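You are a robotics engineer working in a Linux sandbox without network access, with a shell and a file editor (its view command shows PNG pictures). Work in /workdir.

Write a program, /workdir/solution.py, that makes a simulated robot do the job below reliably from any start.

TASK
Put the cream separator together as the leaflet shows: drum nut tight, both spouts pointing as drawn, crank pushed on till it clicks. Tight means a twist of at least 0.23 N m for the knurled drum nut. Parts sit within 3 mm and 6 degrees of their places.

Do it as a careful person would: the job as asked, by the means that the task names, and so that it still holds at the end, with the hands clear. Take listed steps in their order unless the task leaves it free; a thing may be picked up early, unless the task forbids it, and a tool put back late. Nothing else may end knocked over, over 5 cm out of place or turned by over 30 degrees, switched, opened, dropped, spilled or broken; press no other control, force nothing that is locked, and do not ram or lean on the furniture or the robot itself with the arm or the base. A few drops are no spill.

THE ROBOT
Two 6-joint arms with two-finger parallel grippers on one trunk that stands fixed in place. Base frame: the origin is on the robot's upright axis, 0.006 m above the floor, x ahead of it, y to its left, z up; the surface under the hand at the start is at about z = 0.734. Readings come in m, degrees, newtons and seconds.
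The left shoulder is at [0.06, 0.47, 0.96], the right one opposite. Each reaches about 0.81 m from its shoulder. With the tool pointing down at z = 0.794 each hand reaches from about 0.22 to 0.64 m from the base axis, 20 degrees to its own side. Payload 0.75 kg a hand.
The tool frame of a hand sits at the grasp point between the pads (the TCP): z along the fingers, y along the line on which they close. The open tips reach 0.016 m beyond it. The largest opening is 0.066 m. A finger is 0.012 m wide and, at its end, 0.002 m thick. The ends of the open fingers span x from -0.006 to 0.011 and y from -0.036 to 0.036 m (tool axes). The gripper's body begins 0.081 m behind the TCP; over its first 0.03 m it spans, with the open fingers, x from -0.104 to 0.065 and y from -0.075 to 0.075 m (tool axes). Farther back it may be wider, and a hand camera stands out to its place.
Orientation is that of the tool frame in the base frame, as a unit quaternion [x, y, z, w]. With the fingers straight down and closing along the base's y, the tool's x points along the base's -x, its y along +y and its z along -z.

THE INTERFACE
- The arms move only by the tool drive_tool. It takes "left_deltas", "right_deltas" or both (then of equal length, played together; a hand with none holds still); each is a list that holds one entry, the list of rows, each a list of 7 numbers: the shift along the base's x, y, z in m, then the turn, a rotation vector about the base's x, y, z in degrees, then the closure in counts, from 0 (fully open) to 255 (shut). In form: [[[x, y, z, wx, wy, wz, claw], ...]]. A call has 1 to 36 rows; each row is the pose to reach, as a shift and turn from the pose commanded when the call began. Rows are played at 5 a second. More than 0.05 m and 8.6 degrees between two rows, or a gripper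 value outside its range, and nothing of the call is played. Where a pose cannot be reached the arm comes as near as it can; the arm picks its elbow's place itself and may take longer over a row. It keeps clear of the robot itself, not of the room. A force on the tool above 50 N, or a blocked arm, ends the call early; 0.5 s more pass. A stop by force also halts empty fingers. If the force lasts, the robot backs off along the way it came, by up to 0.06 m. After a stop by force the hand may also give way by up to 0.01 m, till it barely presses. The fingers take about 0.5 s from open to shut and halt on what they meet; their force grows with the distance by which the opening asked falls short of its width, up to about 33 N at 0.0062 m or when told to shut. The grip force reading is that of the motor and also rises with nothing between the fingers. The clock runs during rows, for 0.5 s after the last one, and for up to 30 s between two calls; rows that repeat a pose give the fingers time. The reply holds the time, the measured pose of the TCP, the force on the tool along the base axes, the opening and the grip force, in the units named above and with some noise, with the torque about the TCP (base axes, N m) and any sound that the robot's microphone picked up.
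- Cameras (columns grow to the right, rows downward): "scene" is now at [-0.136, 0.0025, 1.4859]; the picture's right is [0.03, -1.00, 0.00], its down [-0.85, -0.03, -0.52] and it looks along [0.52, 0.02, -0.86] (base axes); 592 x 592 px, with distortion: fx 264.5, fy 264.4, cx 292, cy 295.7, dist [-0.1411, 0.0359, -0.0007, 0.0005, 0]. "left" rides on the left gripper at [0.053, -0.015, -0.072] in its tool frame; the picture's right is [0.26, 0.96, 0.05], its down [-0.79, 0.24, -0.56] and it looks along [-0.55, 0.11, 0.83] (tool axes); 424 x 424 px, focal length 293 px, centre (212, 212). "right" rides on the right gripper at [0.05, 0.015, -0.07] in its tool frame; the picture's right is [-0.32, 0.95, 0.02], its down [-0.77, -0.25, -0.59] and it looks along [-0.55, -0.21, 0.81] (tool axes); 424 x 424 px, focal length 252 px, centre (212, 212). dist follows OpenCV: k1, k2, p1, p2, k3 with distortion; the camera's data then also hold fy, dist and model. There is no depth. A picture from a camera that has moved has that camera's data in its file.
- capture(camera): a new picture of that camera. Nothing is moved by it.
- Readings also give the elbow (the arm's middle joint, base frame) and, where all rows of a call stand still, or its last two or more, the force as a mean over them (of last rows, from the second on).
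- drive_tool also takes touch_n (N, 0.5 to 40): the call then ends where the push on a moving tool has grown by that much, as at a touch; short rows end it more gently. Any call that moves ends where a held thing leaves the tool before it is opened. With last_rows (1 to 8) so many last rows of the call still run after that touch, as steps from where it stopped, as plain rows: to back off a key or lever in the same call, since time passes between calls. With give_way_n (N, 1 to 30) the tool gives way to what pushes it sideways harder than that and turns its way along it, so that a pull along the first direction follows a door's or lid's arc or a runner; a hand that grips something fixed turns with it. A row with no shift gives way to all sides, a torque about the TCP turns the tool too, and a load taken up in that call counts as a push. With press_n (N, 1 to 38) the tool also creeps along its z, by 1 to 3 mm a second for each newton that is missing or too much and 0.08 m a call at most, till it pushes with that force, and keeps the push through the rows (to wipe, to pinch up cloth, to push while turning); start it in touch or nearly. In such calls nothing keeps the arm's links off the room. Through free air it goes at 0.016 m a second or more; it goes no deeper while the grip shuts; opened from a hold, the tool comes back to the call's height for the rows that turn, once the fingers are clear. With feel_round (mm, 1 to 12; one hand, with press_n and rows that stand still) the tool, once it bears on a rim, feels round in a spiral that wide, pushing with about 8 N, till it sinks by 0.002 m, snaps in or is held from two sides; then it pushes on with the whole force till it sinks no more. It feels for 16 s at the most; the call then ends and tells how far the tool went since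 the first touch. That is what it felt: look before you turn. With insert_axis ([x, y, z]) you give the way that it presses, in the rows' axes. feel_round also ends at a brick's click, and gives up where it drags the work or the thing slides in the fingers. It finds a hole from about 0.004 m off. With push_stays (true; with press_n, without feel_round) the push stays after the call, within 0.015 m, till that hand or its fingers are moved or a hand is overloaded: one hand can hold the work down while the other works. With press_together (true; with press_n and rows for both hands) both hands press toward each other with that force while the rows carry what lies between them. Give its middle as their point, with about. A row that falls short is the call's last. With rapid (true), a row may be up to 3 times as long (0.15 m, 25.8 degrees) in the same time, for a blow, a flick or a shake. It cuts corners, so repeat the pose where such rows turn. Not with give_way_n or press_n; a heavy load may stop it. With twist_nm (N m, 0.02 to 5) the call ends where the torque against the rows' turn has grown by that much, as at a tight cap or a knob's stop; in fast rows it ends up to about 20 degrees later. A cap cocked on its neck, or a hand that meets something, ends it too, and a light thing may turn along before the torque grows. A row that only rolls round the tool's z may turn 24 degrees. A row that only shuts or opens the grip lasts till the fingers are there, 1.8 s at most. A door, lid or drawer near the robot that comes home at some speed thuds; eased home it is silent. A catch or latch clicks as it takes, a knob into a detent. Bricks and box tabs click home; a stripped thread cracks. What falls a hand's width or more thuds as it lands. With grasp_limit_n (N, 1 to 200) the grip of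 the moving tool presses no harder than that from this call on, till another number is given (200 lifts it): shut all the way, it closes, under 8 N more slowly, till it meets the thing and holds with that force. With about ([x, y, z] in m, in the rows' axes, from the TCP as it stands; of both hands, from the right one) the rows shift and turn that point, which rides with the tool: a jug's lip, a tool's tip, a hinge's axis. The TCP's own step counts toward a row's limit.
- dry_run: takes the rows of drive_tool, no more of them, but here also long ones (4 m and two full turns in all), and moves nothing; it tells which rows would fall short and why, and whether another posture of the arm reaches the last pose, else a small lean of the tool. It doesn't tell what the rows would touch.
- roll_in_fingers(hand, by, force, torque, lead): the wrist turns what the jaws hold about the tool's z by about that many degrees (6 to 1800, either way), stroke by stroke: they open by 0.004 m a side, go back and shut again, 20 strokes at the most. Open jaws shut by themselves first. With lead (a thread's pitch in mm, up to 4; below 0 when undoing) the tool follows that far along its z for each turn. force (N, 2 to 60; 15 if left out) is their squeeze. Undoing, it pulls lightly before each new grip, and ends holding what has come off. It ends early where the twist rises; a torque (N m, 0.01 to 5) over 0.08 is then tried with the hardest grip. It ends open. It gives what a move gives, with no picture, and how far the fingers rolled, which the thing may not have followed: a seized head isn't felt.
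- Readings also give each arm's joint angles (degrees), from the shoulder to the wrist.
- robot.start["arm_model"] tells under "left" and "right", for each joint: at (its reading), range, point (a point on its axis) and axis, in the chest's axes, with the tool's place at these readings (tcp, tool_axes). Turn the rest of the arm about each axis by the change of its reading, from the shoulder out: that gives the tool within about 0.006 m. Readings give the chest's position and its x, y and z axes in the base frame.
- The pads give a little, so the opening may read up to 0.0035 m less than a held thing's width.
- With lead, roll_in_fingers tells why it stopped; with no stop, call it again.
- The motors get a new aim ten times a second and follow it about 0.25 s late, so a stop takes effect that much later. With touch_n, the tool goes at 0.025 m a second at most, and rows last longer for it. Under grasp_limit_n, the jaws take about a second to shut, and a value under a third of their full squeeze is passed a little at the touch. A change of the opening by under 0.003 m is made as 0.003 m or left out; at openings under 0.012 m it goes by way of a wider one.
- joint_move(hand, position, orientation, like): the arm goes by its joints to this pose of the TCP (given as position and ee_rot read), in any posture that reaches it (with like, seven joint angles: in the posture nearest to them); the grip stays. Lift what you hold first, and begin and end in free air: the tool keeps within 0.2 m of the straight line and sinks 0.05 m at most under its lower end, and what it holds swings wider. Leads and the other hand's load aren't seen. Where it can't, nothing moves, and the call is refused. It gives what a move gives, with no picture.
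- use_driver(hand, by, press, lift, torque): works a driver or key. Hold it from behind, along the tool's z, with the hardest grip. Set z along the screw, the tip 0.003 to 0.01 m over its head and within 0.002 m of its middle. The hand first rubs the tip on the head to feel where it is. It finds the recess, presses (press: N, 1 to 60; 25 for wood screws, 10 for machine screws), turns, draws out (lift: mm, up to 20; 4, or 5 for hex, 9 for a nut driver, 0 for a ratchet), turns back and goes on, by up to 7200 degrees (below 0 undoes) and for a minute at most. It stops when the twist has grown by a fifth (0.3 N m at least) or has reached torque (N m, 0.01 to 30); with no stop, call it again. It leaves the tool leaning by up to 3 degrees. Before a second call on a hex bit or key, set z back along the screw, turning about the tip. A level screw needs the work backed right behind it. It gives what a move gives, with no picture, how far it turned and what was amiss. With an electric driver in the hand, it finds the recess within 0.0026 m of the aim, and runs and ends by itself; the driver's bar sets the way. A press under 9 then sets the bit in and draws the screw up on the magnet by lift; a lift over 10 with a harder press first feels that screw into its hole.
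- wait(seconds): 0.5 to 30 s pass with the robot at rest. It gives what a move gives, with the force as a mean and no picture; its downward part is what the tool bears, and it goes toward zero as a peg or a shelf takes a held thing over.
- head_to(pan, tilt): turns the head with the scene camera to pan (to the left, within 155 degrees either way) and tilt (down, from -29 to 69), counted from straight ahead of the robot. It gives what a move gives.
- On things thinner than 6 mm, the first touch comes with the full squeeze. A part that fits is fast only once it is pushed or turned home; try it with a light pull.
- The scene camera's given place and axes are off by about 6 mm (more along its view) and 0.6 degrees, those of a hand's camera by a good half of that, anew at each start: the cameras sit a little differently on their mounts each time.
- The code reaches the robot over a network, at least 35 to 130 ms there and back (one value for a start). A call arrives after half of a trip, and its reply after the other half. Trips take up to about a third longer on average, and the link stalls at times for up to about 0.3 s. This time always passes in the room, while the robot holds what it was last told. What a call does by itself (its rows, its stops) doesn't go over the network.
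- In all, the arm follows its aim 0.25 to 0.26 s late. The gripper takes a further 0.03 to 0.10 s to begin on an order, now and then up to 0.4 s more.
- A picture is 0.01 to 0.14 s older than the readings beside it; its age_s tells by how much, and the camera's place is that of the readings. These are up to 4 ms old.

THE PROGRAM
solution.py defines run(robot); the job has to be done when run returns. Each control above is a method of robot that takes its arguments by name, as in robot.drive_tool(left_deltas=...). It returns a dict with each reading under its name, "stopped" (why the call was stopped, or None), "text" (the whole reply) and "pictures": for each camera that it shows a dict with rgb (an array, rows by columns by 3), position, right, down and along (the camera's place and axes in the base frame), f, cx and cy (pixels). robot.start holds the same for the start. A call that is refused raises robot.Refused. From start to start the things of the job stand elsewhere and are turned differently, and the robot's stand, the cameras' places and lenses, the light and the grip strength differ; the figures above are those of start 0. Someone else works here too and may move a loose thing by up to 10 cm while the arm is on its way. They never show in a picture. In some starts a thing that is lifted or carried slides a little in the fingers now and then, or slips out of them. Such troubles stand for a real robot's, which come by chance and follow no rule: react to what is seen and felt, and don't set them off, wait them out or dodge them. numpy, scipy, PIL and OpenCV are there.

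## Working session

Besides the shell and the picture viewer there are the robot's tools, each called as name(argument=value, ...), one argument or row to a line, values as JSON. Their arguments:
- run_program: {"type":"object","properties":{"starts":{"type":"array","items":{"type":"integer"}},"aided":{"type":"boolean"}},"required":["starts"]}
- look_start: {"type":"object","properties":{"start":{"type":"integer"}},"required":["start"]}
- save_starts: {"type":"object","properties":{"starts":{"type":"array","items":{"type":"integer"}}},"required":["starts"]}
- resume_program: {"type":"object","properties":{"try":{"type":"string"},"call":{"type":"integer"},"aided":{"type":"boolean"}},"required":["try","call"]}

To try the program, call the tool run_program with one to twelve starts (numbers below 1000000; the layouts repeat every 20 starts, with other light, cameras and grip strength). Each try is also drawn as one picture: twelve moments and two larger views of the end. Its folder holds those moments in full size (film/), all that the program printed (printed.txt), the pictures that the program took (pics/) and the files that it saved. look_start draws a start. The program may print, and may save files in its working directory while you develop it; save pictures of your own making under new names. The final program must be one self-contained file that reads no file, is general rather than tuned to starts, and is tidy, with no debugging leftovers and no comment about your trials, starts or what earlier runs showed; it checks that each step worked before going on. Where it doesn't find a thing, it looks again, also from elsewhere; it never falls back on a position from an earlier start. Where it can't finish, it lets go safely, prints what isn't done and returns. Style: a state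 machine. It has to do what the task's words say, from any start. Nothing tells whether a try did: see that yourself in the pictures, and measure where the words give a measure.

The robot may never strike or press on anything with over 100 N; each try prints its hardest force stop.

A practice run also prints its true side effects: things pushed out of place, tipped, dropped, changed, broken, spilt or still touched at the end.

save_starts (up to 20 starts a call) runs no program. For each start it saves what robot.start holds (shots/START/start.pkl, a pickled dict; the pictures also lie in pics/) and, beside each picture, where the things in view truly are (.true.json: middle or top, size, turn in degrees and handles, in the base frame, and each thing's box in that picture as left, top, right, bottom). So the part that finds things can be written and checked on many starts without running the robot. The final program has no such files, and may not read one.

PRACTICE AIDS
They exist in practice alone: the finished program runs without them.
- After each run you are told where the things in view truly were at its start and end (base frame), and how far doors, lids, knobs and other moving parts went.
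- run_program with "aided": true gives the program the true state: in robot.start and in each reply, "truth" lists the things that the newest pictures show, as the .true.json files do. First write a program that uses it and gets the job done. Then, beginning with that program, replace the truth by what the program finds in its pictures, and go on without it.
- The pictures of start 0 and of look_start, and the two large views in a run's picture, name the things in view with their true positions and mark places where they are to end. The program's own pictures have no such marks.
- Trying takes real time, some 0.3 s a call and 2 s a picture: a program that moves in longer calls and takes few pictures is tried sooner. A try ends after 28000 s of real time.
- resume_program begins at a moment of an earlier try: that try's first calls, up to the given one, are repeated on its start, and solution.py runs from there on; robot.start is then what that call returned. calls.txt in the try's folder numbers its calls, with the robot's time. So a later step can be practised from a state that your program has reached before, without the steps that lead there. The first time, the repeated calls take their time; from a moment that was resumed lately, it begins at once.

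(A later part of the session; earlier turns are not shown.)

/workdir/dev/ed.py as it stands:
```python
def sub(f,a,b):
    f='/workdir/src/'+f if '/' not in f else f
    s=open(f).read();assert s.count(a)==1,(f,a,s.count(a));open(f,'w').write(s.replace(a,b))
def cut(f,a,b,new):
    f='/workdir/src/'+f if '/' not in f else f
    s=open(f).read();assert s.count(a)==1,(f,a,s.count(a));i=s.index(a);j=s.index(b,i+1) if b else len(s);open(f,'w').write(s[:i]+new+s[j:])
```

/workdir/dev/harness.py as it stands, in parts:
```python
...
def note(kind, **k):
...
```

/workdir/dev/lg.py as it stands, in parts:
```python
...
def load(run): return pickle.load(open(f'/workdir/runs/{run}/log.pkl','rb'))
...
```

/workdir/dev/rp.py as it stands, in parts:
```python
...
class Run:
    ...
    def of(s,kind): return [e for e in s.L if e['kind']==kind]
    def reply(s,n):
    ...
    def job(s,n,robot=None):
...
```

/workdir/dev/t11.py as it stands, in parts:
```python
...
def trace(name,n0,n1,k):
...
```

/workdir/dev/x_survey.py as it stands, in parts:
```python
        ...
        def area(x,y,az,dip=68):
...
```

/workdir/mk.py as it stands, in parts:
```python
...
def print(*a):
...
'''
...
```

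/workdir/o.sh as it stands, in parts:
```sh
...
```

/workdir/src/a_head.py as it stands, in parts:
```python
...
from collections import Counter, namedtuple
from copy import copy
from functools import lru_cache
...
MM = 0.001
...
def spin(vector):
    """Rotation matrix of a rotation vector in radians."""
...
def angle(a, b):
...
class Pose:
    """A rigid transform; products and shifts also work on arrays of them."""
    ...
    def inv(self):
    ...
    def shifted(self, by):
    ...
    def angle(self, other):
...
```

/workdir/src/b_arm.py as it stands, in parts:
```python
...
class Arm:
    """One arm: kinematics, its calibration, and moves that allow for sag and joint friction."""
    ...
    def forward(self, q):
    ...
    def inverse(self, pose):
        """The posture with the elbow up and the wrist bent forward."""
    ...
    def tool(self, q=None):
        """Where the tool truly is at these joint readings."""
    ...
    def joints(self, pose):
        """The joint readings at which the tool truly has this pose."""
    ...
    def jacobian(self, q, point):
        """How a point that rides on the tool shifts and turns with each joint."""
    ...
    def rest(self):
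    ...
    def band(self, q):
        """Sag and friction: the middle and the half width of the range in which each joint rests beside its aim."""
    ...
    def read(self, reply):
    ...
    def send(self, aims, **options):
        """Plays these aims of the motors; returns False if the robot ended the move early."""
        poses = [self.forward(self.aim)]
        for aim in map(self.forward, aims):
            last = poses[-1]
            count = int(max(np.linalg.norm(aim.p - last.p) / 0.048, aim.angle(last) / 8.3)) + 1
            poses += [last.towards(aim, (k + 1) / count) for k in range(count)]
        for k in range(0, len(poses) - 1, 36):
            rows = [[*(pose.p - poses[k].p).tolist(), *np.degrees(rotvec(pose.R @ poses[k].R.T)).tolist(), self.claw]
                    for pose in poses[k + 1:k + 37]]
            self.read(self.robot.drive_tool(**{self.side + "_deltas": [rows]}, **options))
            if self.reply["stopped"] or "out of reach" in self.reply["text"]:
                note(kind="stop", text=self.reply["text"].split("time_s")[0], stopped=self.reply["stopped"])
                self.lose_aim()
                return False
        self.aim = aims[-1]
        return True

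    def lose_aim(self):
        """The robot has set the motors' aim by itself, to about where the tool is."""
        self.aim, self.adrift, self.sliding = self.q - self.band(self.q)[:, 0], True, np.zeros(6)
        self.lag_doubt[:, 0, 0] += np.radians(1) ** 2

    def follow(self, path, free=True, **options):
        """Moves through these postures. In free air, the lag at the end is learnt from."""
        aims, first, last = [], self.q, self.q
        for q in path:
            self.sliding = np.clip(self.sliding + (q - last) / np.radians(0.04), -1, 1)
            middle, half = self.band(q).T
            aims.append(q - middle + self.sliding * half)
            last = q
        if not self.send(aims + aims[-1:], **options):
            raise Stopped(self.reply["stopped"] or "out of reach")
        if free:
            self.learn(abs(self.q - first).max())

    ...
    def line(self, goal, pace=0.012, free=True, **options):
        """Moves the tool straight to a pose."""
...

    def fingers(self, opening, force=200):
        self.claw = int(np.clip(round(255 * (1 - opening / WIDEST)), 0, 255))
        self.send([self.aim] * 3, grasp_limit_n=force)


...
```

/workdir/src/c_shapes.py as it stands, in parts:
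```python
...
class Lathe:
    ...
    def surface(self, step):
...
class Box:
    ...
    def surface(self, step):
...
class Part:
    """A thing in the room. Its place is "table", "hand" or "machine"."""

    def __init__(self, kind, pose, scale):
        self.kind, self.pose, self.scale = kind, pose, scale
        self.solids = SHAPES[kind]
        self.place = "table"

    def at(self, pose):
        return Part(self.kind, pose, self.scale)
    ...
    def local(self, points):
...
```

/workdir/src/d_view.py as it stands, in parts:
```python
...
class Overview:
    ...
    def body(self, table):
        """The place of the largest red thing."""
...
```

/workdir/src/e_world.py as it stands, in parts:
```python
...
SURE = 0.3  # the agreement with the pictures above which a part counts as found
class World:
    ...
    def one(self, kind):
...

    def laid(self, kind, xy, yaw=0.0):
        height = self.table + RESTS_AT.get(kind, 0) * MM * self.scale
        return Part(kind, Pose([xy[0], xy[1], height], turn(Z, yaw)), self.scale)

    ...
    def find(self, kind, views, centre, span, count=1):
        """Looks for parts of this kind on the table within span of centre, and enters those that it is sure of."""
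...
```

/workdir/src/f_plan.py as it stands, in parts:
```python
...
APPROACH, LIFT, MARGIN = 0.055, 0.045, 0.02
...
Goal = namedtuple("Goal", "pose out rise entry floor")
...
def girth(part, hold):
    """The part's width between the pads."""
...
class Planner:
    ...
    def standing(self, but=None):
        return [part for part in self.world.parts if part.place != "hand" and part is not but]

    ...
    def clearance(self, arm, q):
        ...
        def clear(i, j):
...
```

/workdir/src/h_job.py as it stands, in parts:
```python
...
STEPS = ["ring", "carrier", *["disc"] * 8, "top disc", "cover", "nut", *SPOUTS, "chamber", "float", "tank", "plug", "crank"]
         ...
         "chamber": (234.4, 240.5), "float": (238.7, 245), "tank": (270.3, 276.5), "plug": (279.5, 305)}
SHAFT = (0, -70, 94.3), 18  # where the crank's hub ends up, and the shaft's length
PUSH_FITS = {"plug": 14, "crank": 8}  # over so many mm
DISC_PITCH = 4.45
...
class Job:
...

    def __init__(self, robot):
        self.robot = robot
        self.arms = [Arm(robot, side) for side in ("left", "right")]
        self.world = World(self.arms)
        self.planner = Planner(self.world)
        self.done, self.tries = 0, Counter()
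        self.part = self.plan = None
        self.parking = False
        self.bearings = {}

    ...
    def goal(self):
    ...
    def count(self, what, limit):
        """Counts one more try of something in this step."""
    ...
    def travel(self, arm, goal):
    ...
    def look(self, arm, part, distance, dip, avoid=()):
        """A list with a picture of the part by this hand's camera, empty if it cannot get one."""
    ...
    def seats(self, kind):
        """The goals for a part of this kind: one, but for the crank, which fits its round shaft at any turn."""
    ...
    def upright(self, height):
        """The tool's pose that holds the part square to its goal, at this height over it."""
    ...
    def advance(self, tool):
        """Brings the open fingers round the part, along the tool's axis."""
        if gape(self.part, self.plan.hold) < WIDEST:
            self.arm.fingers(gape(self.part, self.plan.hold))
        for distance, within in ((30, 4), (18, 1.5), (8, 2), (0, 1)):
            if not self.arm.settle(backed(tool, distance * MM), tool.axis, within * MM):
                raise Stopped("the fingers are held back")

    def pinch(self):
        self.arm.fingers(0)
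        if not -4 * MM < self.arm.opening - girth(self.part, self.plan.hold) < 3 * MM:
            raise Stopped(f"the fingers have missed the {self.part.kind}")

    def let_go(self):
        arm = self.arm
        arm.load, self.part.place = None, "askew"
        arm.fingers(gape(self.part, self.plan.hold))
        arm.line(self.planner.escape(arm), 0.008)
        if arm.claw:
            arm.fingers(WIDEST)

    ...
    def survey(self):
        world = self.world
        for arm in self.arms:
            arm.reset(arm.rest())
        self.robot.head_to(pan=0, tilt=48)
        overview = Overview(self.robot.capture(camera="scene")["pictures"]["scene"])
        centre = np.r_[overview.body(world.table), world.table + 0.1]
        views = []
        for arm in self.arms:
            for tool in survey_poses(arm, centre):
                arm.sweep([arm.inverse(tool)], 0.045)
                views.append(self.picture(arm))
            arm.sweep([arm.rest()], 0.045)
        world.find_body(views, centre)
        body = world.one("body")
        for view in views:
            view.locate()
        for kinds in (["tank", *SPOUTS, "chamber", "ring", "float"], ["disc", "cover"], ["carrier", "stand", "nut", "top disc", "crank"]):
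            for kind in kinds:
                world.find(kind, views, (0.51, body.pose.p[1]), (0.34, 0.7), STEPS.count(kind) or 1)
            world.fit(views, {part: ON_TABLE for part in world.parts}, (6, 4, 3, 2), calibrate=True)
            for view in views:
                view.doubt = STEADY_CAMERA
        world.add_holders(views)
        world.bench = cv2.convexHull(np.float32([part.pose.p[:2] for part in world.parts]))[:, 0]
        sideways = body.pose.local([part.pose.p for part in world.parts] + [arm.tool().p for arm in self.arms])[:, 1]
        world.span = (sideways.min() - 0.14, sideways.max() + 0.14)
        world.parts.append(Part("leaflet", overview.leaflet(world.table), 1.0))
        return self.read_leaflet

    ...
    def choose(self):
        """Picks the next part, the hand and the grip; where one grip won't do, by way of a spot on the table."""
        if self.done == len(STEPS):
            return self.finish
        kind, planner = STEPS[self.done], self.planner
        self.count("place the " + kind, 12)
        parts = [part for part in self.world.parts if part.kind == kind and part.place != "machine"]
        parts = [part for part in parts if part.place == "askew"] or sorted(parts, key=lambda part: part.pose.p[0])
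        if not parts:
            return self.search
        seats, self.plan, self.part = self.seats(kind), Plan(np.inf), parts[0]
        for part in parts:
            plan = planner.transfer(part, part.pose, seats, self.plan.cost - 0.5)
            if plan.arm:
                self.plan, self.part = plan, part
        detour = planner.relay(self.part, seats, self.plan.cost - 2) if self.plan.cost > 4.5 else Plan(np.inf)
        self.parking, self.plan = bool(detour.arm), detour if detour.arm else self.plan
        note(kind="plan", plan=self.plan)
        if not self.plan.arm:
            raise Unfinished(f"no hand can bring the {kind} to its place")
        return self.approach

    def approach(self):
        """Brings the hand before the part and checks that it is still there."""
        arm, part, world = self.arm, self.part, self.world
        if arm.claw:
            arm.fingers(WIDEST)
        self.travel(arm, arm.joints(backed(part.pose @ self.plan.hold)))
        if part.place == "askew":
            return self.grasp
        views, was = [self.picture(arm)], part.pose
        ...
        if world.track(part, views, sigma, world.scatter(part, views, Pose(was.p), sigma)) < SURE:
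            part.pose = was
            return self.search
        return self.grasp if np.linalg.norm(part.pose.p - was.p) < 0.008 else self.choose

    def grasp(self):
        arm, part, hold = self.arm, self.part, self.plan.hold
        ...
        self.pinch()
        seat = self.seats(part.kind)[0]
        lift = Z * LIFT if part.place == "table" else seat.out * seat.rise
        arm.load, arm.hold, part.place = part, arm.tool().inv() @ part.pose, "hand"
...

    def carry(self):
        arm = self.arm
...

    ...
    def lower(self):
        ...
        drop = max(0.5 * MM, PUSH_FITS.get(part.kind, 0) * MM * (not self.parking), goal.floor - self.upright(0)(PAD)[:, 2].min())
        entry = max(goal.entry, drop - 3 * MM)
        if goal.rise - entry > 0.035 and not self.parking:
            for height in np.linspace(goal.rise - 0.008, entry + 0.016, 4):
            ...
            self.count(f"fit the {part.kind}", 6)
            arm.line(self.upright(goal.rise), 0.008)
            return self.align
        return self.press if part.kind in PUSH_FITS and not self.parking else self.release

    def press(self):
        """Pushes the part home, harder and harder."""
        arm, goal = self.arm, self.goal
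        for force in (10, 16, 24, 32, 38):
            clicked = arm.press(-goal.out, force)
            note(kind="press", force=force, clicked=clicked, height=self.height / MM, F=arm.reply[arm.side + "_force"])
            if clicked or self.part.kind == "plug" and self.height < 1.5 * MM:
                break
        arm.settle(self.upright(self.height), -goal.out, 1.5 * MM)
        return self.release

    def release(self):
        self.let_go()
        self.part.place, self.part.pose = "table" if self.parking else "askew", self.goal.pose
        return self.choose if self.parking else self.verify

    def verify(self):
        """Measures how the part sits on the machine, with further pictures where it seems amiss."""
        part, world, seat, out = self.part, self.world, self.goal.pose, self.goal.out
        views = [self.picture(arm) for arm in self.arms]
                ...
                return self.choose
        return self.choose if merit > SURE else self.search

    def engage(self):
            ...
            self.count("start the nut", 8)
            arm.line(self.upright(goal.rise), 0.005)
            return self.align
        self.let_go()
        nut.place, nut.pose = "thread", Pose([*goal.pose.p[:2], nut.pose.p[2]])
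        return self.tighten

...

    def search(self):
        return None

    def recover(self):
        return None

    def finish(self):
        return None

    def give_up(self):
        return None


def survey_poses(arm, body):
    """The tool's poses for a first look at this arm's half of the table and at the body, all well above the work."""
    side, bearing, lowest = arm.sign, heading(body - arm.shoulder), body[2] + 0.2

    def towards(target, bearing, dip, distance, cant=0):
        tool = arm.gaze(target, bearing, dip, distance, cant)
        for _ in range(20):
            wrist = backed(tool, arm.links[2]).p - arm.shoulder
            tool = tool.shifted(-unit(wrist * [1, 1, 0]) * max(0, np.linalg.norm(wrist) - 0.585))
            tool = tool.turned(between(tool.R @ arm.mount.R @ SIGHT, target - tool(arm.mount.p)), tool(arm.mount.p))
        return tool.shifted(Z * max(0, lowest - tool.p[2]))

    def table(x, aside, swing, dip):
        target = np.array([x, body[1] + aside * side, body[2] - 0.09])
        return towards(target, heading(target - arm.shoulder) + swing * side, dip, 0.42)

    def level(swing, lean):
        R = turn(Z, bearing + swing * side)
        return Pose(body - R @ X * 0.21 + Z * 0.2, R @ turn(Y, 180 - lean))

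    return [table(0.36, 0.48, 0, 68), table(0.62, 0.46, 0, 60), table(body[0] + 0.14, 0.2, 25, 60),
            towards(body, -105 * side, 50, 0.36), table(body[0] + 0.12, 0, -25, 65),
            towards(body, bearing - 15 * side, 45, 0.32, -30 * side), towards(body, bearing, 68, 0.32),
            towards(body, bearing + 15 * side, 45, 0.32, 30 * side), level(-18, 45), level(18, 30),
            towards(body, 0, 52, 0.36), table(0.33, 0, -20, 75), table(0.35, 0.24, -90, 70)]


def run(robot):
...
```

```bash
cd /workdir && grep -E '>>|stop' runs/025_start5/out.txt | cut -c1-500; cd dev; python - <<'E'
from rp import *
R=Run('025:5')
for n,e in R.calls.items():
    if 'press_n' in e['args'] and n<870: print(n,e['r']['text'].replace('\n',' | ')[:900],'\n',[k for k in e['r'] if not k.startswith(('left','right'))])
E
cd ..; ./tv.py 4 380 025:5 p861 p864 p867 p879
```

```text
   [866] >> heard: snap
   [869] >> stops so far: 1, the hardest at 50 N | stopped in row 12 (right hand): the force on the tool passed its limit at 50 N (the readings are from after the stop); the commanded pose is now the measured one
   [869] stop {'text': '', 'stopped': 'stopped in row 12 (right hand): the force on the tool passed its limit at 50 N (the readings are from after the stop); the commanded pose is now the measured one'}
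   [872] >> stops so far: 2, the hardest at 50 N | stopped in row 4 (right hand): the force on the tool passed its limit at 50 N (the readings are from after the stop); the commanded pose is now the measured one
   [872] stop {'text': '', 'stopped': 'stopped in row 4 (right hand): the force on the tool passed its limit at 50 N (the readings are from after the stop); the commanded pose is now the measured one'}
   [875] >> stops so far: 3, the hardest at 50 N | stopped in row 4 (right hand): the force on the tool passed its limit at 50 N (the readings are from after the stop); the commanded pose is now the measured one
   [875] stop {'text': '', 'stopped': 'stopped in row 4 (right hand): the force on the tool passed its limit at 50 N (the readings are from after the stop); the commanded pose is now the measured one'}
   [878] >> stops so far: 4, the hardest at 50 N | stopped in row 4 (right hand): the force on the tool passed its limit at 50 N (the readings are from after the stop); the commanded pose is now the measured one
   [878] stop {'text': '', 'stopped': 'stopped in row 4 (right hand): the force on the tool passed its limit at 50 N (the readings are from after the stop); the commanded pose is now the measured one'}
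863 time_s: 1666.0 | left_position: [0.2837, 0.1709, 0.9566] | left_ee_rot: [0.468, 0.844, -0.158, 0.211] | left_force: [6.1, -9.3, -2.1] | left_mean force: [6.56, -9.2, -1.73] | left_ft_torque: [-0.14, -0.25, 0.08] | left_opening: 0.0658 | left_grasp_force: 0.1 | left_joint angles: [48.6, -9.6, 0.0, 126.8, 15.4, 34.4, -20.0] | left_elbow: [0.0662, 0.464, 1.266] | right_position: [0.4292, 0.0061, 0.8264] | right_ee_rot: [-0.071, 0.83, 0.022, 0.553] | right_force: [-5.4, -3.6, 4.2] | right_mean force: [-10.2, -18.48, 6.98] | right_ft_torque: [0.3, -0.03, -0.27] | right_opening: 0.007 | right_grasp_force: 32.7 | right_joint angles: [67.6, 50.2, 0.0, 82.3, -91.5, 53.3, 124.2] | right_elbow: [0.162, -0.2219, 1.1058] | right joints allow a turn about the tool's z of: [50.0, -290.0] | chest position: [-0.0002, -0.0001, 0.96] | chest axes: [[1.0, 0.0, 0.0003], [0.0, 1.0, 0.0003], [-0.0003, -0.0003, 
 ['stopped', 'text', 'time_s', 'chest position', 'chest axes', 'head pan, tilt', 'truth', 'pictures']
866 time_s: 1669.1 | left_position: [0.2838, 0.1709, 0.9566] | left_ee_rot: [0.467, 0.844, -0.158, 0.211] | left_force: [6.6, -9.2, -2.2] | left_mean force: [6.59, -9.17, -1.75] | left_ft_torque: [-0.15, -0.25, 0.04] | left_opening: 0.0658 | left_grasp_force: 0.1 | left_joint angles: [48.6, -9.6, 0.0, 126.8, 15.5, 34.4, -20.0] | left_elbow: [0.0662, 0.464, 1.266] | right_position: [0.4297, 0.0176, 0.826] | right_ee_rot: [-0.073, 0.831, 0.011, 0.551] | right_force: [-19.3, -38.7, 12.5] | right_mean force: [-12.27, -25.76, 8.7] | right_ft_torque: [0.09, 0.07, 0.38] | right_opening: 0.007 | right_grasp_force: 32.6 | right_joint angles: [68.2, 52.3, 0.0, 77.6, -88.2, 54.4, 119.6] | right_elbow: [0.162, -0.2159, 1.097] | right joints allow a turn about the tool's z of: [50.0, -290.0] | chest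 position: [-0.0004, -0.0004, 0.96] | chest axes: [[1.0, 0.0, 0.0005], [0.0, 1.0, 0.0005], [-0.0005, -0.000 
 ['stopped', 'text', 'time_s', 'chest position', 'chest axes', 'head pan, tilt', 'heard', 'truth', 'pictures']
869 time_s: 1672.5 | left_position: [0.2832, 0.1704, 0.9568] | left_ee_rot: [0.468, 0.843, -0.16, 0.21] | left_force: [0.2, -2.4, 0.9] | left_mean force: [6.44, -9.27, -1.79] | left_ft_torque: [0.14, 0.1, -0.05] | left_opening: 0.0658 | left_grasp_force: 0.1 | left_joint angles: [48.6, -9.6, 0.0, 126.8, 15.9, 34.5, -20.3] | left_elbow: [0.0662, 0.464, 1.266] | right_position: [0.4298, 0.0167, 0.8261] | right_ee_rot: [-0.069, 0.831, 0.005, 0.552] | right_force: [-2.9, -1.8, 2.6] | right_mean force: [-19.02, -34.93, 12.76] | right_ft_torque: [0.12, 0.31, 0.48] | right_opening: 0.0073 | right_grasp_force: 32.6 | right_joint angles: [68.3, 52.6, 0.0, 77.0, -87.4, 55.2, 118.8] | right_elbow: [0.161, -0.2151, 1.0949] | right joints allow a turn about the tool's z of: [50.0, -290.0] | chest position: [-0.0002, -0.0, 0.96] | chest axes: [[1.0, 0.0001, 0.0002], [-0.0001, 1.0, 0.0002], [-0.0002, -0.00 
 ['stopped', 'text', 'time_s', 'chest position', 'chest axes', 'head pan, tilt', 'stops so far', 'stopped in row 12 (right hand)', 'truth', 'pictures']
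```

View /workdir/tmp/a.png

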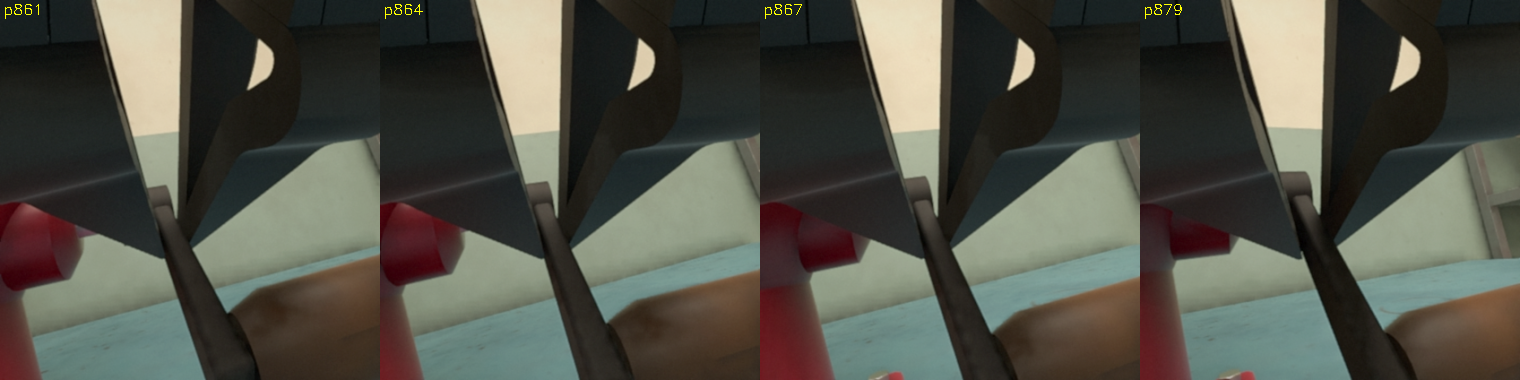

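```bash
cd /workdir/dev; cat t11.py; cat > t15.py <<'E'
from rp import *
np.set_printoptions(precision=2)
for run,n0,side in (('024:5',828,'right'),('022:5',791,'left'),('012:0',70,'left'),('012:3',70,'left')):
    R=Run(run);e=[e for e in R.of('state') if e['n']>=n0][0];J=R.job(e['n']);a=J.arms[side=='right'];aim=a.forward(a.aim);D=[]
    for n,c in R.calls.items():
        if n<=e['n']: continue
        if c['name']=='joint_move' and c['args']['hand']==side: aim=Pose(c['args']['position'],Rotation.from_quat(c['args']['orientation']).as_matrix());continue
        if side+'_deltas' not in c['args']: continue
        if c['r']['stopped']: break
        row=np.array(c['args'][side+'_deltas'][0][-1]);aim=Pose(aim.p+row[:3],spin(np.radians(row[3:6]))@aim.R);a.load=None;a.read(c['r'])
        Jc=a.jacobian(a.q,a.tool().p);tau=Jc.T@np.r_[c['r'][side+'_force'],c['r'][side+'_ft_torque']]
        D.append(np.r_[a.q,np.degrees(a.q-a.inverse(aim)),tau])
    D=np.array(D);d=np.diff(D,axis=0);d=d[abs(d[:,:6]).max(1)<.08]
    x,y=d[:,12:],d[:,6:12];k=(x*y).sum(0)/(x*x).sum(0);print(run,len(d),'deg/Nm',k,(y*y).sum(0)/(x*y).sum(0),'sd tau',x.std(0))
E
python t15.py
```

```text
from rp import *
def trace(name,n0,n1,k):
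    R=Run(name);J=R.job(n0);a=J.arms[k];cmd=a.forward(a.aim);q0=a.q;out=[]
    n0=[e for e in R.of('state') if e['n']<=n0][-1]['n']
    for n in range(n0+1,n1+1):
        c=R.calls.get(n)
        if not c or c['name']!='drive_tool' or a.side+'_deltas' not in c['args']: continue
        rows=c['args'][a.side+'_deltas'][0];r=rows[-1];aim0=a.inverse(cmd);cmd=Pose(cmd.p+r[:3],spin(np.radians(r[3:6]))@cmd.R);a.load=None;a.read(c['r']);aim=a.inverse(cmd)
        F=np.r_[c['r'].get(a.side+'_mean force',c['r'][a.side+'_force']),c['r'][a.side+'_ft_torque']];tau=a.jacobian(a.q,a.forward(a.q).p).T@F
        out.append((n,len(rows),np.degrees(aim-aim0),np.degrees(a.q-q0),np.degrees(a.q-aim),tau,a.q));q0=a.q
    return out
if __name__=='__main__':
    f=lambda v:' '.join('%6.2f'%x for x in v)
    for n,m,da,dq,lag,tau,q in trace(sys.argv[1],int(sys.argv[2]),int(sys.argv[3]),int(sys.argv[4])):
        print(n,'%2d'%m,*['|'+f([da[j],dq[j],lag[j],tau[j]]) for j in(1,2,4)])
024:5 20 deg/Nm [0.13 0.37 0.11 0.84 0.04 1.63] [0.31 0.48 0.44 1.26 3.15 4.62] sd tau [0.81 1.38 0.97 0.46 0.85 0.14]Traceback (most recent call last):
  File "/workdir/dev/t15.py", line 4, in <module>
    R=Run(run);e=[e for e in R.of('state') if e['n']>=n0][0];J=R.job(e['n']);a=J.arms[side=='right'];aim=a.forward(a.aim);D=[]
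                                                               ~~~~~^^^^^^^^
  File "/workdir/dev/rp.py", line 18, in job
    e=[e for e in s.of('state') if e['n']<=n][-1];j=_loads(e['snap'],robot);globals()['_JOB']=j;return j
                                                    ~~~~~~^^^^^^^^^^^^^^^^^
  File "/workdir/dev/harness.py", line 22, in _loads
    return U(_io.BytesIO(b)).load()
           ~~~~~~~~~~~~~~~~~~~~~~^^
TypeError: Goal.__new__() missing 1 required positional argument: 'floor'
```

```bash
cd /workdir/dev; cat > t15.py <<'E'
from rp import *
np.set_printoptions(precision=2)
class S: pass
for run,side in product(('012:0','012:3','012:5'),('left','right')):
    R=Run(run);s=S();s.start=R.L[0]['r'];a=Arm(s,side);aim=None;D=[]
    for n,c in R.calls.items():
        if c['name']=='joint_move' and c['args']['hand']==side: aim=Pose(c['args']['position'],Rotation.from_quat(c['args']['orientation']).as_matrix());continue
        if side+'_deltas' not in c['args'] or aim is None: continue
        if c['r']['stopped'] or 'reach' in c['r']['text']: break
        row=np.array(c['args'][side+'_deltas'][0][-1]);aim=Pose(aim.p+row[:3],spin(np.radians(row[3:6]))@aim.R);a.read(c['r'])
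        Jc=a.jacobian(a.q,a.tool().p);tau=Jc.T@np.r_[c['r'][side+'_force'],c['r'][side+'_ft_torque']]
        D.append(np.r_[a.q,np.degrees(a.q-a.inverse(aim)-a.band(a.q)[:,0]),tau])
    D=np.array(D);d=np.diff(D,axis=0);d=d[abs(d[:,:6]).max(1)<.08]
    if len(d)<15: continue
    x,y=d[:,12:],d[:,6:12];k=(x*y).sum(0)/(x*x).sum(0);print(run,len(d),'deg/Nm',k,(y*y).sum(0)/(x*y).sum(0),'sd tau',x.std(0))
E
python t15.py; python - <<'E'
from t11 import *
f=lambda v:' '.join('%5.2f'%x for x in v)
for n,m,da,dq,lag,tau,q in trace('024:5',842,863,1):
    if n>846: print(n,'lag',f(lag),'| tau',f(tau))
E
```

```text
012:0 150 deg/Nm [ 0.04  0.17  0.06  0.57 -0.03 -0.18] [   0.77    1.36    0.28    5.8    -0.88 -171.06] sd tau [0.69 1.89 2.82 0.2  1.87 0.06]
012:0 17 deg/Nm [ 0.04  0.13  0.05  0.19  0.04 -1.14] [  0.32   0.44   0.14   2.92   0.28 -56.8 ] sd tau [0.9  2.68 3.67 0.38 2.24 0.04]
012:3 149 deg/Nm [ 0.11  0.02  0.06  0.35 -0.03  0.36] [  0.55   9.6    0.22   7.12  -0.8  116.15] sd tau [0.66 2.33 3.67 0.19 2.41 0.05]
012:3 16 deg/Nm [ 0.08  0.62  0.03 -0.08 -0.01 -3.86] [  0.34   1.26   0.24 -54.73  -1.32 -18.81] sd tau [1.18 1.51 3.9  0.23 2.77 0.06]
012:5 181 deg/Nm [ 0.04  0.05  0.06  0.15 -0.04  0.62] [ 1.16  1.83  0.21  9.54 -0.62 85.42] sd tau [0.59 2.56 3.31 0.23 1.99 0.05]
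012:5 16 deg/Nm [0.05 0.25 0.05 0.15 0.06 2.54] [ 0.43  0.34  0.26  7.31  0.9  51.78] sd tau [0.98 1.74 1.99 0.41 1.01 0.04]
847 lag -0.59  0.70  0.26  0.45 -0.68 -0.64 | tau -2.40 -0.78  2.01  0.81  1.91  0.06
848 lag -0.62  0.80  0.29  0.50 -0.76 -0.08 | tau -2.34 -1.70  1.72  0.97  1.57  0.23
849 lag -0.66  0.79  0.37  0.30 -0.12 -0.19 | tau -1.99 -1.00  2.21  0.86  1.88  0.11
850 lag -1.02  0.40  1.04  1.22 -0.09  0.88 | tau -3.39 -2.88  4.43  1.95  3.96  0.49
851 lag -1.35  0.65  1.04  2.05  0.25  1.09 | tau -4.29 -1.86  5.32  2.77  4.15  0.77
852 lag -0.26  3.24 -0.46  0.33 -0.31 -0.16 | tau  2.34  4.83 -0.16 -0.28 -2.33 -0.18
855 lag -0.29  3.17  0.39  0.10 -0.27 -0.24 | tau -0.09  4.80  2.62  0.80 -0.57 -0.09
856 lag -0.70  0.67  0.35  0.41 -0.90 -0.39 | tau -1.89 -0.92  2.38  0.80  1.67  0.07
857 lag -0.64  0.70  0.46  0.33 -0.89 -0.27 | tau -2.40 -0.56  2.59  1.08  1.47  0.15
858 lag -0.66  0.74  0.27  0.18 -0.75 -0.53 | tau -1.79 -1.24  1.92  0.65  1.42  0.06
859 lag -0.67  0.65  0.38  0.08 -0.75 -0.28 | tau -1.22 -0.61  0.85  0.36  1.22  0.08
860 lag -0.59  0.88  0.22  0.32 -0.65 -0.14 | tau -2.22 -1.26  2.19  0.77  1.67  0.13
861 lag -0.81  0.56  0.79  1.43  0.04  0.15 | tau -2.48 -1.25  4.35  1.81  3.22  0.48
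862 lag -1.10  0.88  0.73  2.24  0.50  0.59 | tau -4.23 -1.60  5.53  2.47  4.11  0.68
863 lag -0.34  2.97 -0.19  0.37 -0.48 -0.49 | tau  2.97  3.51 -1.28 -0.53 -2.22 -0.12
```

```bash
cd /workdir/dev && python - <<'E'
from ed import *
sub('b_arm.py','''                self.lose_aim()
                return False
        self.aim = aims[-1]
        return True

    def lose_aim(self):
        """The robot has set the motors' aim by itself, to about where the tool is."""
        self.aim, self.adrift, self.sliding = self.q - self.band(self.q)[:, 0], True, np.zeros(6)
        self.lag_doubt[:, 0, 0] += np.radians(1) ** 2
''','''                self.aim, self.adrift, self.sliding = self.q - self.band(self.q)[:, 0], True, np.zeros(6)
                self.lag_doubt[:, 0, 0] += np.radians(1) ** 2
                return False
        self.aim = aims[-1]
        return True
''')
cut('b_arm.py','    def press(self','    def fingers','''    def push(self, tool, force):
        """Aims so far beyond this pose that the soft joints press the load on with this force."""
        q = self.joints(tool)
        self.follow([q] * 2, False, self.GIVE * (force @ self.jacobian(q, self.load.pose.p)[:3]))

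''')
sub('b_arm.py','def follow(self, path, free=True, **options):','def follow(self, path, free=True, beyond=0.0, **options):')
sub('b_arm.py','aims.append(q - middle + self.sliding * half)','aims.append(q - middle + self.sliding * half + beyond)')
sub('b_arm.py','''hand

    def __init__''','''hand
    GIVE = np.radians([0.27, 0.13, 0.17, 1.0, 0.45, 1.5])  # of each joint, per N m

    def __init__''')
cut('h_job.py','    def press(self):','    def release','''    def press(self):
        """Pushes the part home step by step, and harder where it doesn't move."""
        arm, force, clicks = self.arm, 5, self.part.kind == "crank"
        for _ in range(30):
            before = self.height
            arm.push(self.upright(before - 2 * MM), -self.goal.out * force)
            note(kind="press", force=force, at=self.world.one("body").local(self.part.pose.p) / MM, F=arm.reply[arm.side + "_force"], turn=arm.tool().angle(self.upright(0)))
            home = arm.reply.get("heard") if clicks else self.height < MM
            force += 4 * (before - self.height < 0.8 * MM)
            if home or force > 42 or np.linalg.norm(arm.reply[arm.side + "_force"]) > 46:
                break
        arm.line(self.upright(self.height), free=False)
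        if home:
            return self.release
        self.count(f"fit the {self.part.kind}", 6)
        arm.line(self.upright(self.goal.rise), 0.004, free=False)
        return self.align

''')
sub('h_job.py','SHAFT = (0, -70, 94.3), 18 ','SHAFT = (0, -74, 94.3), 14 ')
sub('h_job.py','PUSH_FITS = {"plug": 14, "crank": 8}','PUSH_FITS = {"plug": 14, "crank": 11}')
E
cd ..; cat > dev/x_c.py <<'E'

def _patch(job):
    g=job.seats('crank')[0];job.plan=job.plan._replace(goal=g._replace(pose=Pose(g.pose.p,job.plan.goal.pose.R)))
E
./mk.py -r 024_start5 842 -x dev/x_c.py -u 'job.done==20 or max(job.tries.values(),default=0)>1'
```

```text
lower 19
```

resume_program(
  try="024_start5",
  call=842,
  aided=true,
)

```text
start 5: the program ran to its end; ended at 1661 s after 15 calls; force stops 0; side effects: none; picture: runs/026_start5/film.png
truly, at the start (base frame, m): rubber sealing ring middle [0.453, -0.168, 0.753], turned -100.0 degrees; disc carrier middle [0.322, 0.101, 0.77], turned 7.0 degrees; cone disc middle [0.234, 0.454, 0.77], turned -55.0 degrees; cone disc middle [0.256, 0.375, 0.77], turned 20.0 degrees; cone disc middle [0.278, 0.295, 0.77], turned 130.0 degrees; cone disc middle [0.299, 0.216, 0.77], turned 59.0 degrees; cone disc middle [0.314, 0.476, 0.77], turned 16.0 degrees; cone disc middle [0.335, 0.397, 0.77], turned 66.0 degrees; cone disc middle [0.357, 0.317, 0.77], turned -83.0 degrees; cone disc middle [0.379, 0.238, 0.77], turned -179.0 degrees; brass top disc middle [0.295, 0.572, 0.753], turned 173.0 degrees; drum cover middle [0.366, 0.01, 0.776], turned -97.0 degrees; white milk spout middle [0.622, 0.122, 0.772], turned 31.0 degrees; yellow cream spout middle [0.609, -0.09, 0.765], turned 113.0 degrees; float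 chamber middle [0.507, 0.403, 0.759], turned -20.0 degrees; red float middle [0.434, -0.026, 0.751], turned 64.0 degrees
truly, at the end (base frame, m): white milk spout middle [0.454, 0.123, 0.883], turned -175.0 degrees; yellow cream spout middle [0.417, 0.078, 0.937], turned -84.0 degrees; float chamber middle [0.457, 0.083, 0.977], turned -74.0 degrees; milk tank middle [0.457, 0.083, 1.034], turned 24.0 degrees; white tap plug middle [0.457, 0.083, 1.05], turned 171.0 degrees; crank handle middle [0.44, -0.028, 0.806], turned -173.0 degrees; plug holder middle [0.286, -0.147, 0.756], turned -92.0 degrees; ring rest middle [0.449, -0.168, 0.745], turned -93.0 degrees; drying board middle [0.306, 0.346, 0.761], turned -75.0 degrees
wall 19 cpu 1 calls 857
```

```bash
cd /workdir && ./o.sh 026:5 821 900 m
```

```text
842 LOWER [843] miss [-1.3 -0.8 -0.8] 0.2deg open 6.7 F [-12. -3.6 5.3]
[844] miss [0.1 -0.5 0.8] 0.4deg open 6.7 F [-12.2 -3.3 4.8]
[845] miss [-0.5 -0.4 -0.1] 0.1deg open 6.7 F [-11.5 -4.4 4.6]
[846] miss [0.1 -0. 0.2] 0.2deg open 6.7 F [-11.5 -3.6 5.4]
[847] miss [-0.7 -0.6 -0.8] 0.4deg open 6.7 F [-15.6 -4.7 6.7]
847 PRESS [848] press {'force': 5, 'at': array([0.2, -86.5, 93.5]), 'F': [-7.4, -17.3, 1.5], 'turn': 0.17}
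[849] press {'force': np.int64(9), 'at': array([0.1, -85.7, 93.4]), 'F': [-9.9, -28.9, 10.0], 'turn': 0.14}
[850] press {'force': np.int64(13), 'at': array([0.3, -85.5, 93.1]), 'F': [-11.6, -32.2, 7.9], 'turn': 0.24}
[851] >> heard: snap
[851] press {'force': np.int64(17), 'at': array([-2.9, -72.6, 95.1]), 'F': [-1.1, -21.7, 3.9], 'turn': 1.88}
852 RELEASE 855 VERIFY track crank [856, 857] merit 78 78 78 78 78 78 18 14 moved [-0.2 -0.6 -0.3] [0.5 1.4 -0.3] on body [-0.3 -74.6 94.]
[857] CHOOSE 20 - wall 19 calls 857
```

```bash
cd /workdir
cd dev && python - <<'E'
from ed import *
sub('h_job.py','SHAFT = (0, -74, 94.3), 14 ','SHAFT = (0, -74.4, 94.3), 13.6 ')
sub('c_shapes.py','''Its place is "table", "hand" or "machine".''','''Its place is "table", "hand", "lost", or on the machine: "put" till it is checked,
    "thread" for the loose nut, "askew", and "machine" once it sits right.''')
sub('f_plan.py','part.place != "hand" and part is not but','part.place not in ("hand", "lost") and part is not but')
sub('h_job.py','''        self.parking = False
''','''        self.parking = self.quitting = False
        self.source = None  # where the part in the hand came from
        self.retreat = None  # where the loaded hand goes first if a move is stopped in a close fit
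''')
sub('h_job.py','''        if self.done == len(STEPS):
            return self.finish
        kind, planner = STEPS[self.done], self.planner
''','''        if self.done == len(STEPS) or self.quitting:
            return self.finish
        kind, planner = STEPS[self.done], self.planner
''')
sub('h_job.py','''        if not parts:
            return self.search
''','''        if not parts or any(part.place == "lost" for part in parts):
            return self.search
''')
sub('h_job.py','''            part.pose = was
            return self.search
''','''            part.pose, part.place = was, "lost"
            return self.search
''')
cut('h_job.py','''        seat = self.seats(part.kind)[0]
''','    def carry','''        self.source = (Goal(None, Z, LIFT, 0, -np.inf) if part.place == "table" else self.seats(part.kind)[0])._replace(pose=part.pose)
        arm.load, arm.hold, part.place = part, arm.tool().inv() @ part.pose, "hand"
        arm.hold.p[1] = hold.inv().p[1]
        self.retreat = tool.shifted(self.source.out * self.source.rise)
        return self.lift

    def lift(self):
        self.arm.line(self.retreat, 0.006)
        self.retreat = None
        return self.carry

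''')
sub('h_job.py','''        entry = max(goal.entry, drop - 3 * MM)
''','''        entry, self.retreat = max(goal.entry, drop - 3 * MM), self.upright(goal.rise)
''')
sub('h_job.py','''            arm.line(self.upright(goal.rise), 0.008)
            return self.align
''','''            return self.lift
''')
sub('h_job.py','''        arm.line(self.upright(self.goal.rise), 0.004, free=False)
        return self.align
''','''        return self.lift
''')
sub('h_job.py','''            arm.line(self.upright(goal.rise), 0.005)
            return self.align
        self.let_go()
        nut.place, nut.pose = "thread", Pose([*goal.pose.p[:2], nut.pose.p[2]])
''','''            return self.lift
        self.let_go("thread", Pose([*goal.pose.p[:2], nut.pose.p[2]]))
''')
cut('h_job.py','    def let_go(self):','        arm.fingers(gape','''    def let_go(self, place, pose):
        arm = self.arm
        arm.load, self.retreat, self.part.place, self.part.pose = None, None, place, pose
''')
cut('h_job.py','''        self.let_go()
        self.part.place, self.part.pose = "table"''','        return self.choose if self.parking','''        self.let_go("table" if self.parking else "put", self.goal.pose)
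''')
sub('h_job.py','''        self.let_go()
        return self.verify
''','''        self.let_go("put", nut.pose)
        return self.verify
''')
sub('h_job.py','''        return self.choose if merit > SURE else self.search
''','''        part.place = "lost" if merit < SURE else "thread" if part.kind == "nut" else "askew"
        return self.tighten if part.place == "thread" else self.choose
''')
cut('h_job.py','    def search(self):','def survey_poses','''    def search(self):
        """Looks for the next part: first round where it was last seen, then all over the table."""
        kind, world = STEPS[self.done], self.world
        attempt = self.count("find the " + kind, 6)
        lost = [part for part in world.parts if part.place == "lost"]
        centre, span = (lost[0].pose.p[:2], (0.14, 0.14)) if lost and attempt % 2 else world.area()
        marks = product(*(c + s * ((np.arange(n) + 0.5) * 2 / n - 1) for c, s in zip(centre, span) for n in [int(s / 0.15) + 1]))
        views = []
        for mark in marks:
            mark = world.laid("tank", mark)
            near, far = sorted(self.arms, key=lambda arm: np.linalg.norm(arm.shoulder - mark.pose.p))
            for arm in (near, far, near) if span[0] < 0.15 else (near,):
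                views += self.look(arm, mark, 0.34, 45 + 5 * attempt, views[-2:])
        world.parts = [part for part in world.parts if part not in lost]
        if not world.find(kind, views, centre, span):
            world.parts += lost
        return self.choose

    def recover(self):
        """After a stop: feels whether the part is still held, gets the hand clear and takes up the work again."""
        self.count("get on after a stop", 10)
        if not self.plan:
            return self.read_leaflet if self.world.one("leaflet") else self.survey
        arm, part = self.arm, self.part
        if arm.load:
            arm.fingers(0)
            if self.holding():
                return self.lift if self.retreat else self.carry
            self.let_go("lost", part.pose)
        elif self.planner.clearance(arm, arm.q) < 0.01:
            self.let_go({"table": "lost", "askew": "put"}.get(part.place, part.place), part.pose)
        return {"put": self.verify, "thread": self.tighten}.get(part.place, self.choose)

    def give_up(self):
        """Puts what is held back where it came from; failing that, straight down."""
        again, self.quitting = self.quitting, True
        self.tries.clear()
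        if not (self.plan and self.arm and self.arm.load):
            return self.report if again else self.finish
        if not again:
            self.plan, self.parking = self.plan._replace(goal=self.source), True
            return self.lift if self.retreat else self.carry
        with suppress(Stopped, self.robot.Refused):
            self.arm.line(self.arm.tool().shifted(Z * (self.world.table - self.part.surface()[:, 2].min())), 0.004, touch_n=10)
        return self.release

    def finish(self):
        for arm in self.arms:
            self.travel(arm, arm.rest())
        return self.report

    def report(self):
        left = Counter(STEPS[self.done:])
        print("Not done: " + ", ".join(f"{n} x {kind}" for kind, n in left.items()) if left else "The separator is put together.")


''')
sub('h_job.py','''    def pinch(self):
        self.arm.fingers(0)
        if not -4 * MM < self.arm.opening - girth(self.part, self.plan.hold) < 3 * MM:
''','''    def holding(self):
        return max(0.8 * MM, girth(self.part, self.plan.hold) - 4.5 * MM) < self.arm.opening < girth(self.part, self.plan.hold) + 3 * MM

    def pinch(self):
        self.arm.fingers(0)
        if not self.holding():
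''')
sub('a_head.py','from copy import copy','from contextlib import suppress\nfrom copy import copy')
sub('h_job.py','(0.51, body.pose.p[1]), (0.34, 0.7), STEPS','*world.area(), STEPS')
sub('e_world.py','''    def laid(self''','''    def area(self):
        """The middle and the half sizes of the stretch of table in which parts are looked for."""
        return (0.51, self.one("body").pose.p[1]), (0.34, 0.7)

    def laid(self''')
E
python - <<'E'
from rp import *
for r in ('012:5','017:5','020:5','021:5','022:5'):
    R=Run(r);st=R.of('state')
    print(r,[(STEPS[e['done']][:6],round(min(R.calls[e['n']]['r'][s+'_opening'] for s in('left','right'))*1e3,1)) for e in st if e['state']=='carry' and e['n'] in R.calls])
E
grep -h "opening: 0.00[01]" -r ../runs/00[6-8]*/printed.txt ../runs/01[01]*/printed.txt | head -3
```

```text
012:5 [('ring', 6.2), ('carrie', 19.0), ('disc', 52.6), ('disc', 52.1), ('disc', 52.4), ('disc', 53.2), ('disc', 53.2), ('disc', 53.2), ('disc', 52.1), ('disc', 52.4), ('top di', 25.5), ('cover', 37.0)]
017:5 []
020:5 [('milk s', 3.6), ('cream ', 2.8), ('cream ', 3.1), ('cream ', 2.2), ('cream ', 2.2)]
021:5 [('chambe', 2.2), ('float', 43.1)]
022:5 [('float', 43.4), ('tank', 3.4), ('plug', 21.0), ('plug', 21.0)]
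```

```bash
cd /workdir && ./mk.py -u 'max([v for k,v in job.tries.items() if "tighten" not in k],default=0)>3'
```

```text
(no output)
```

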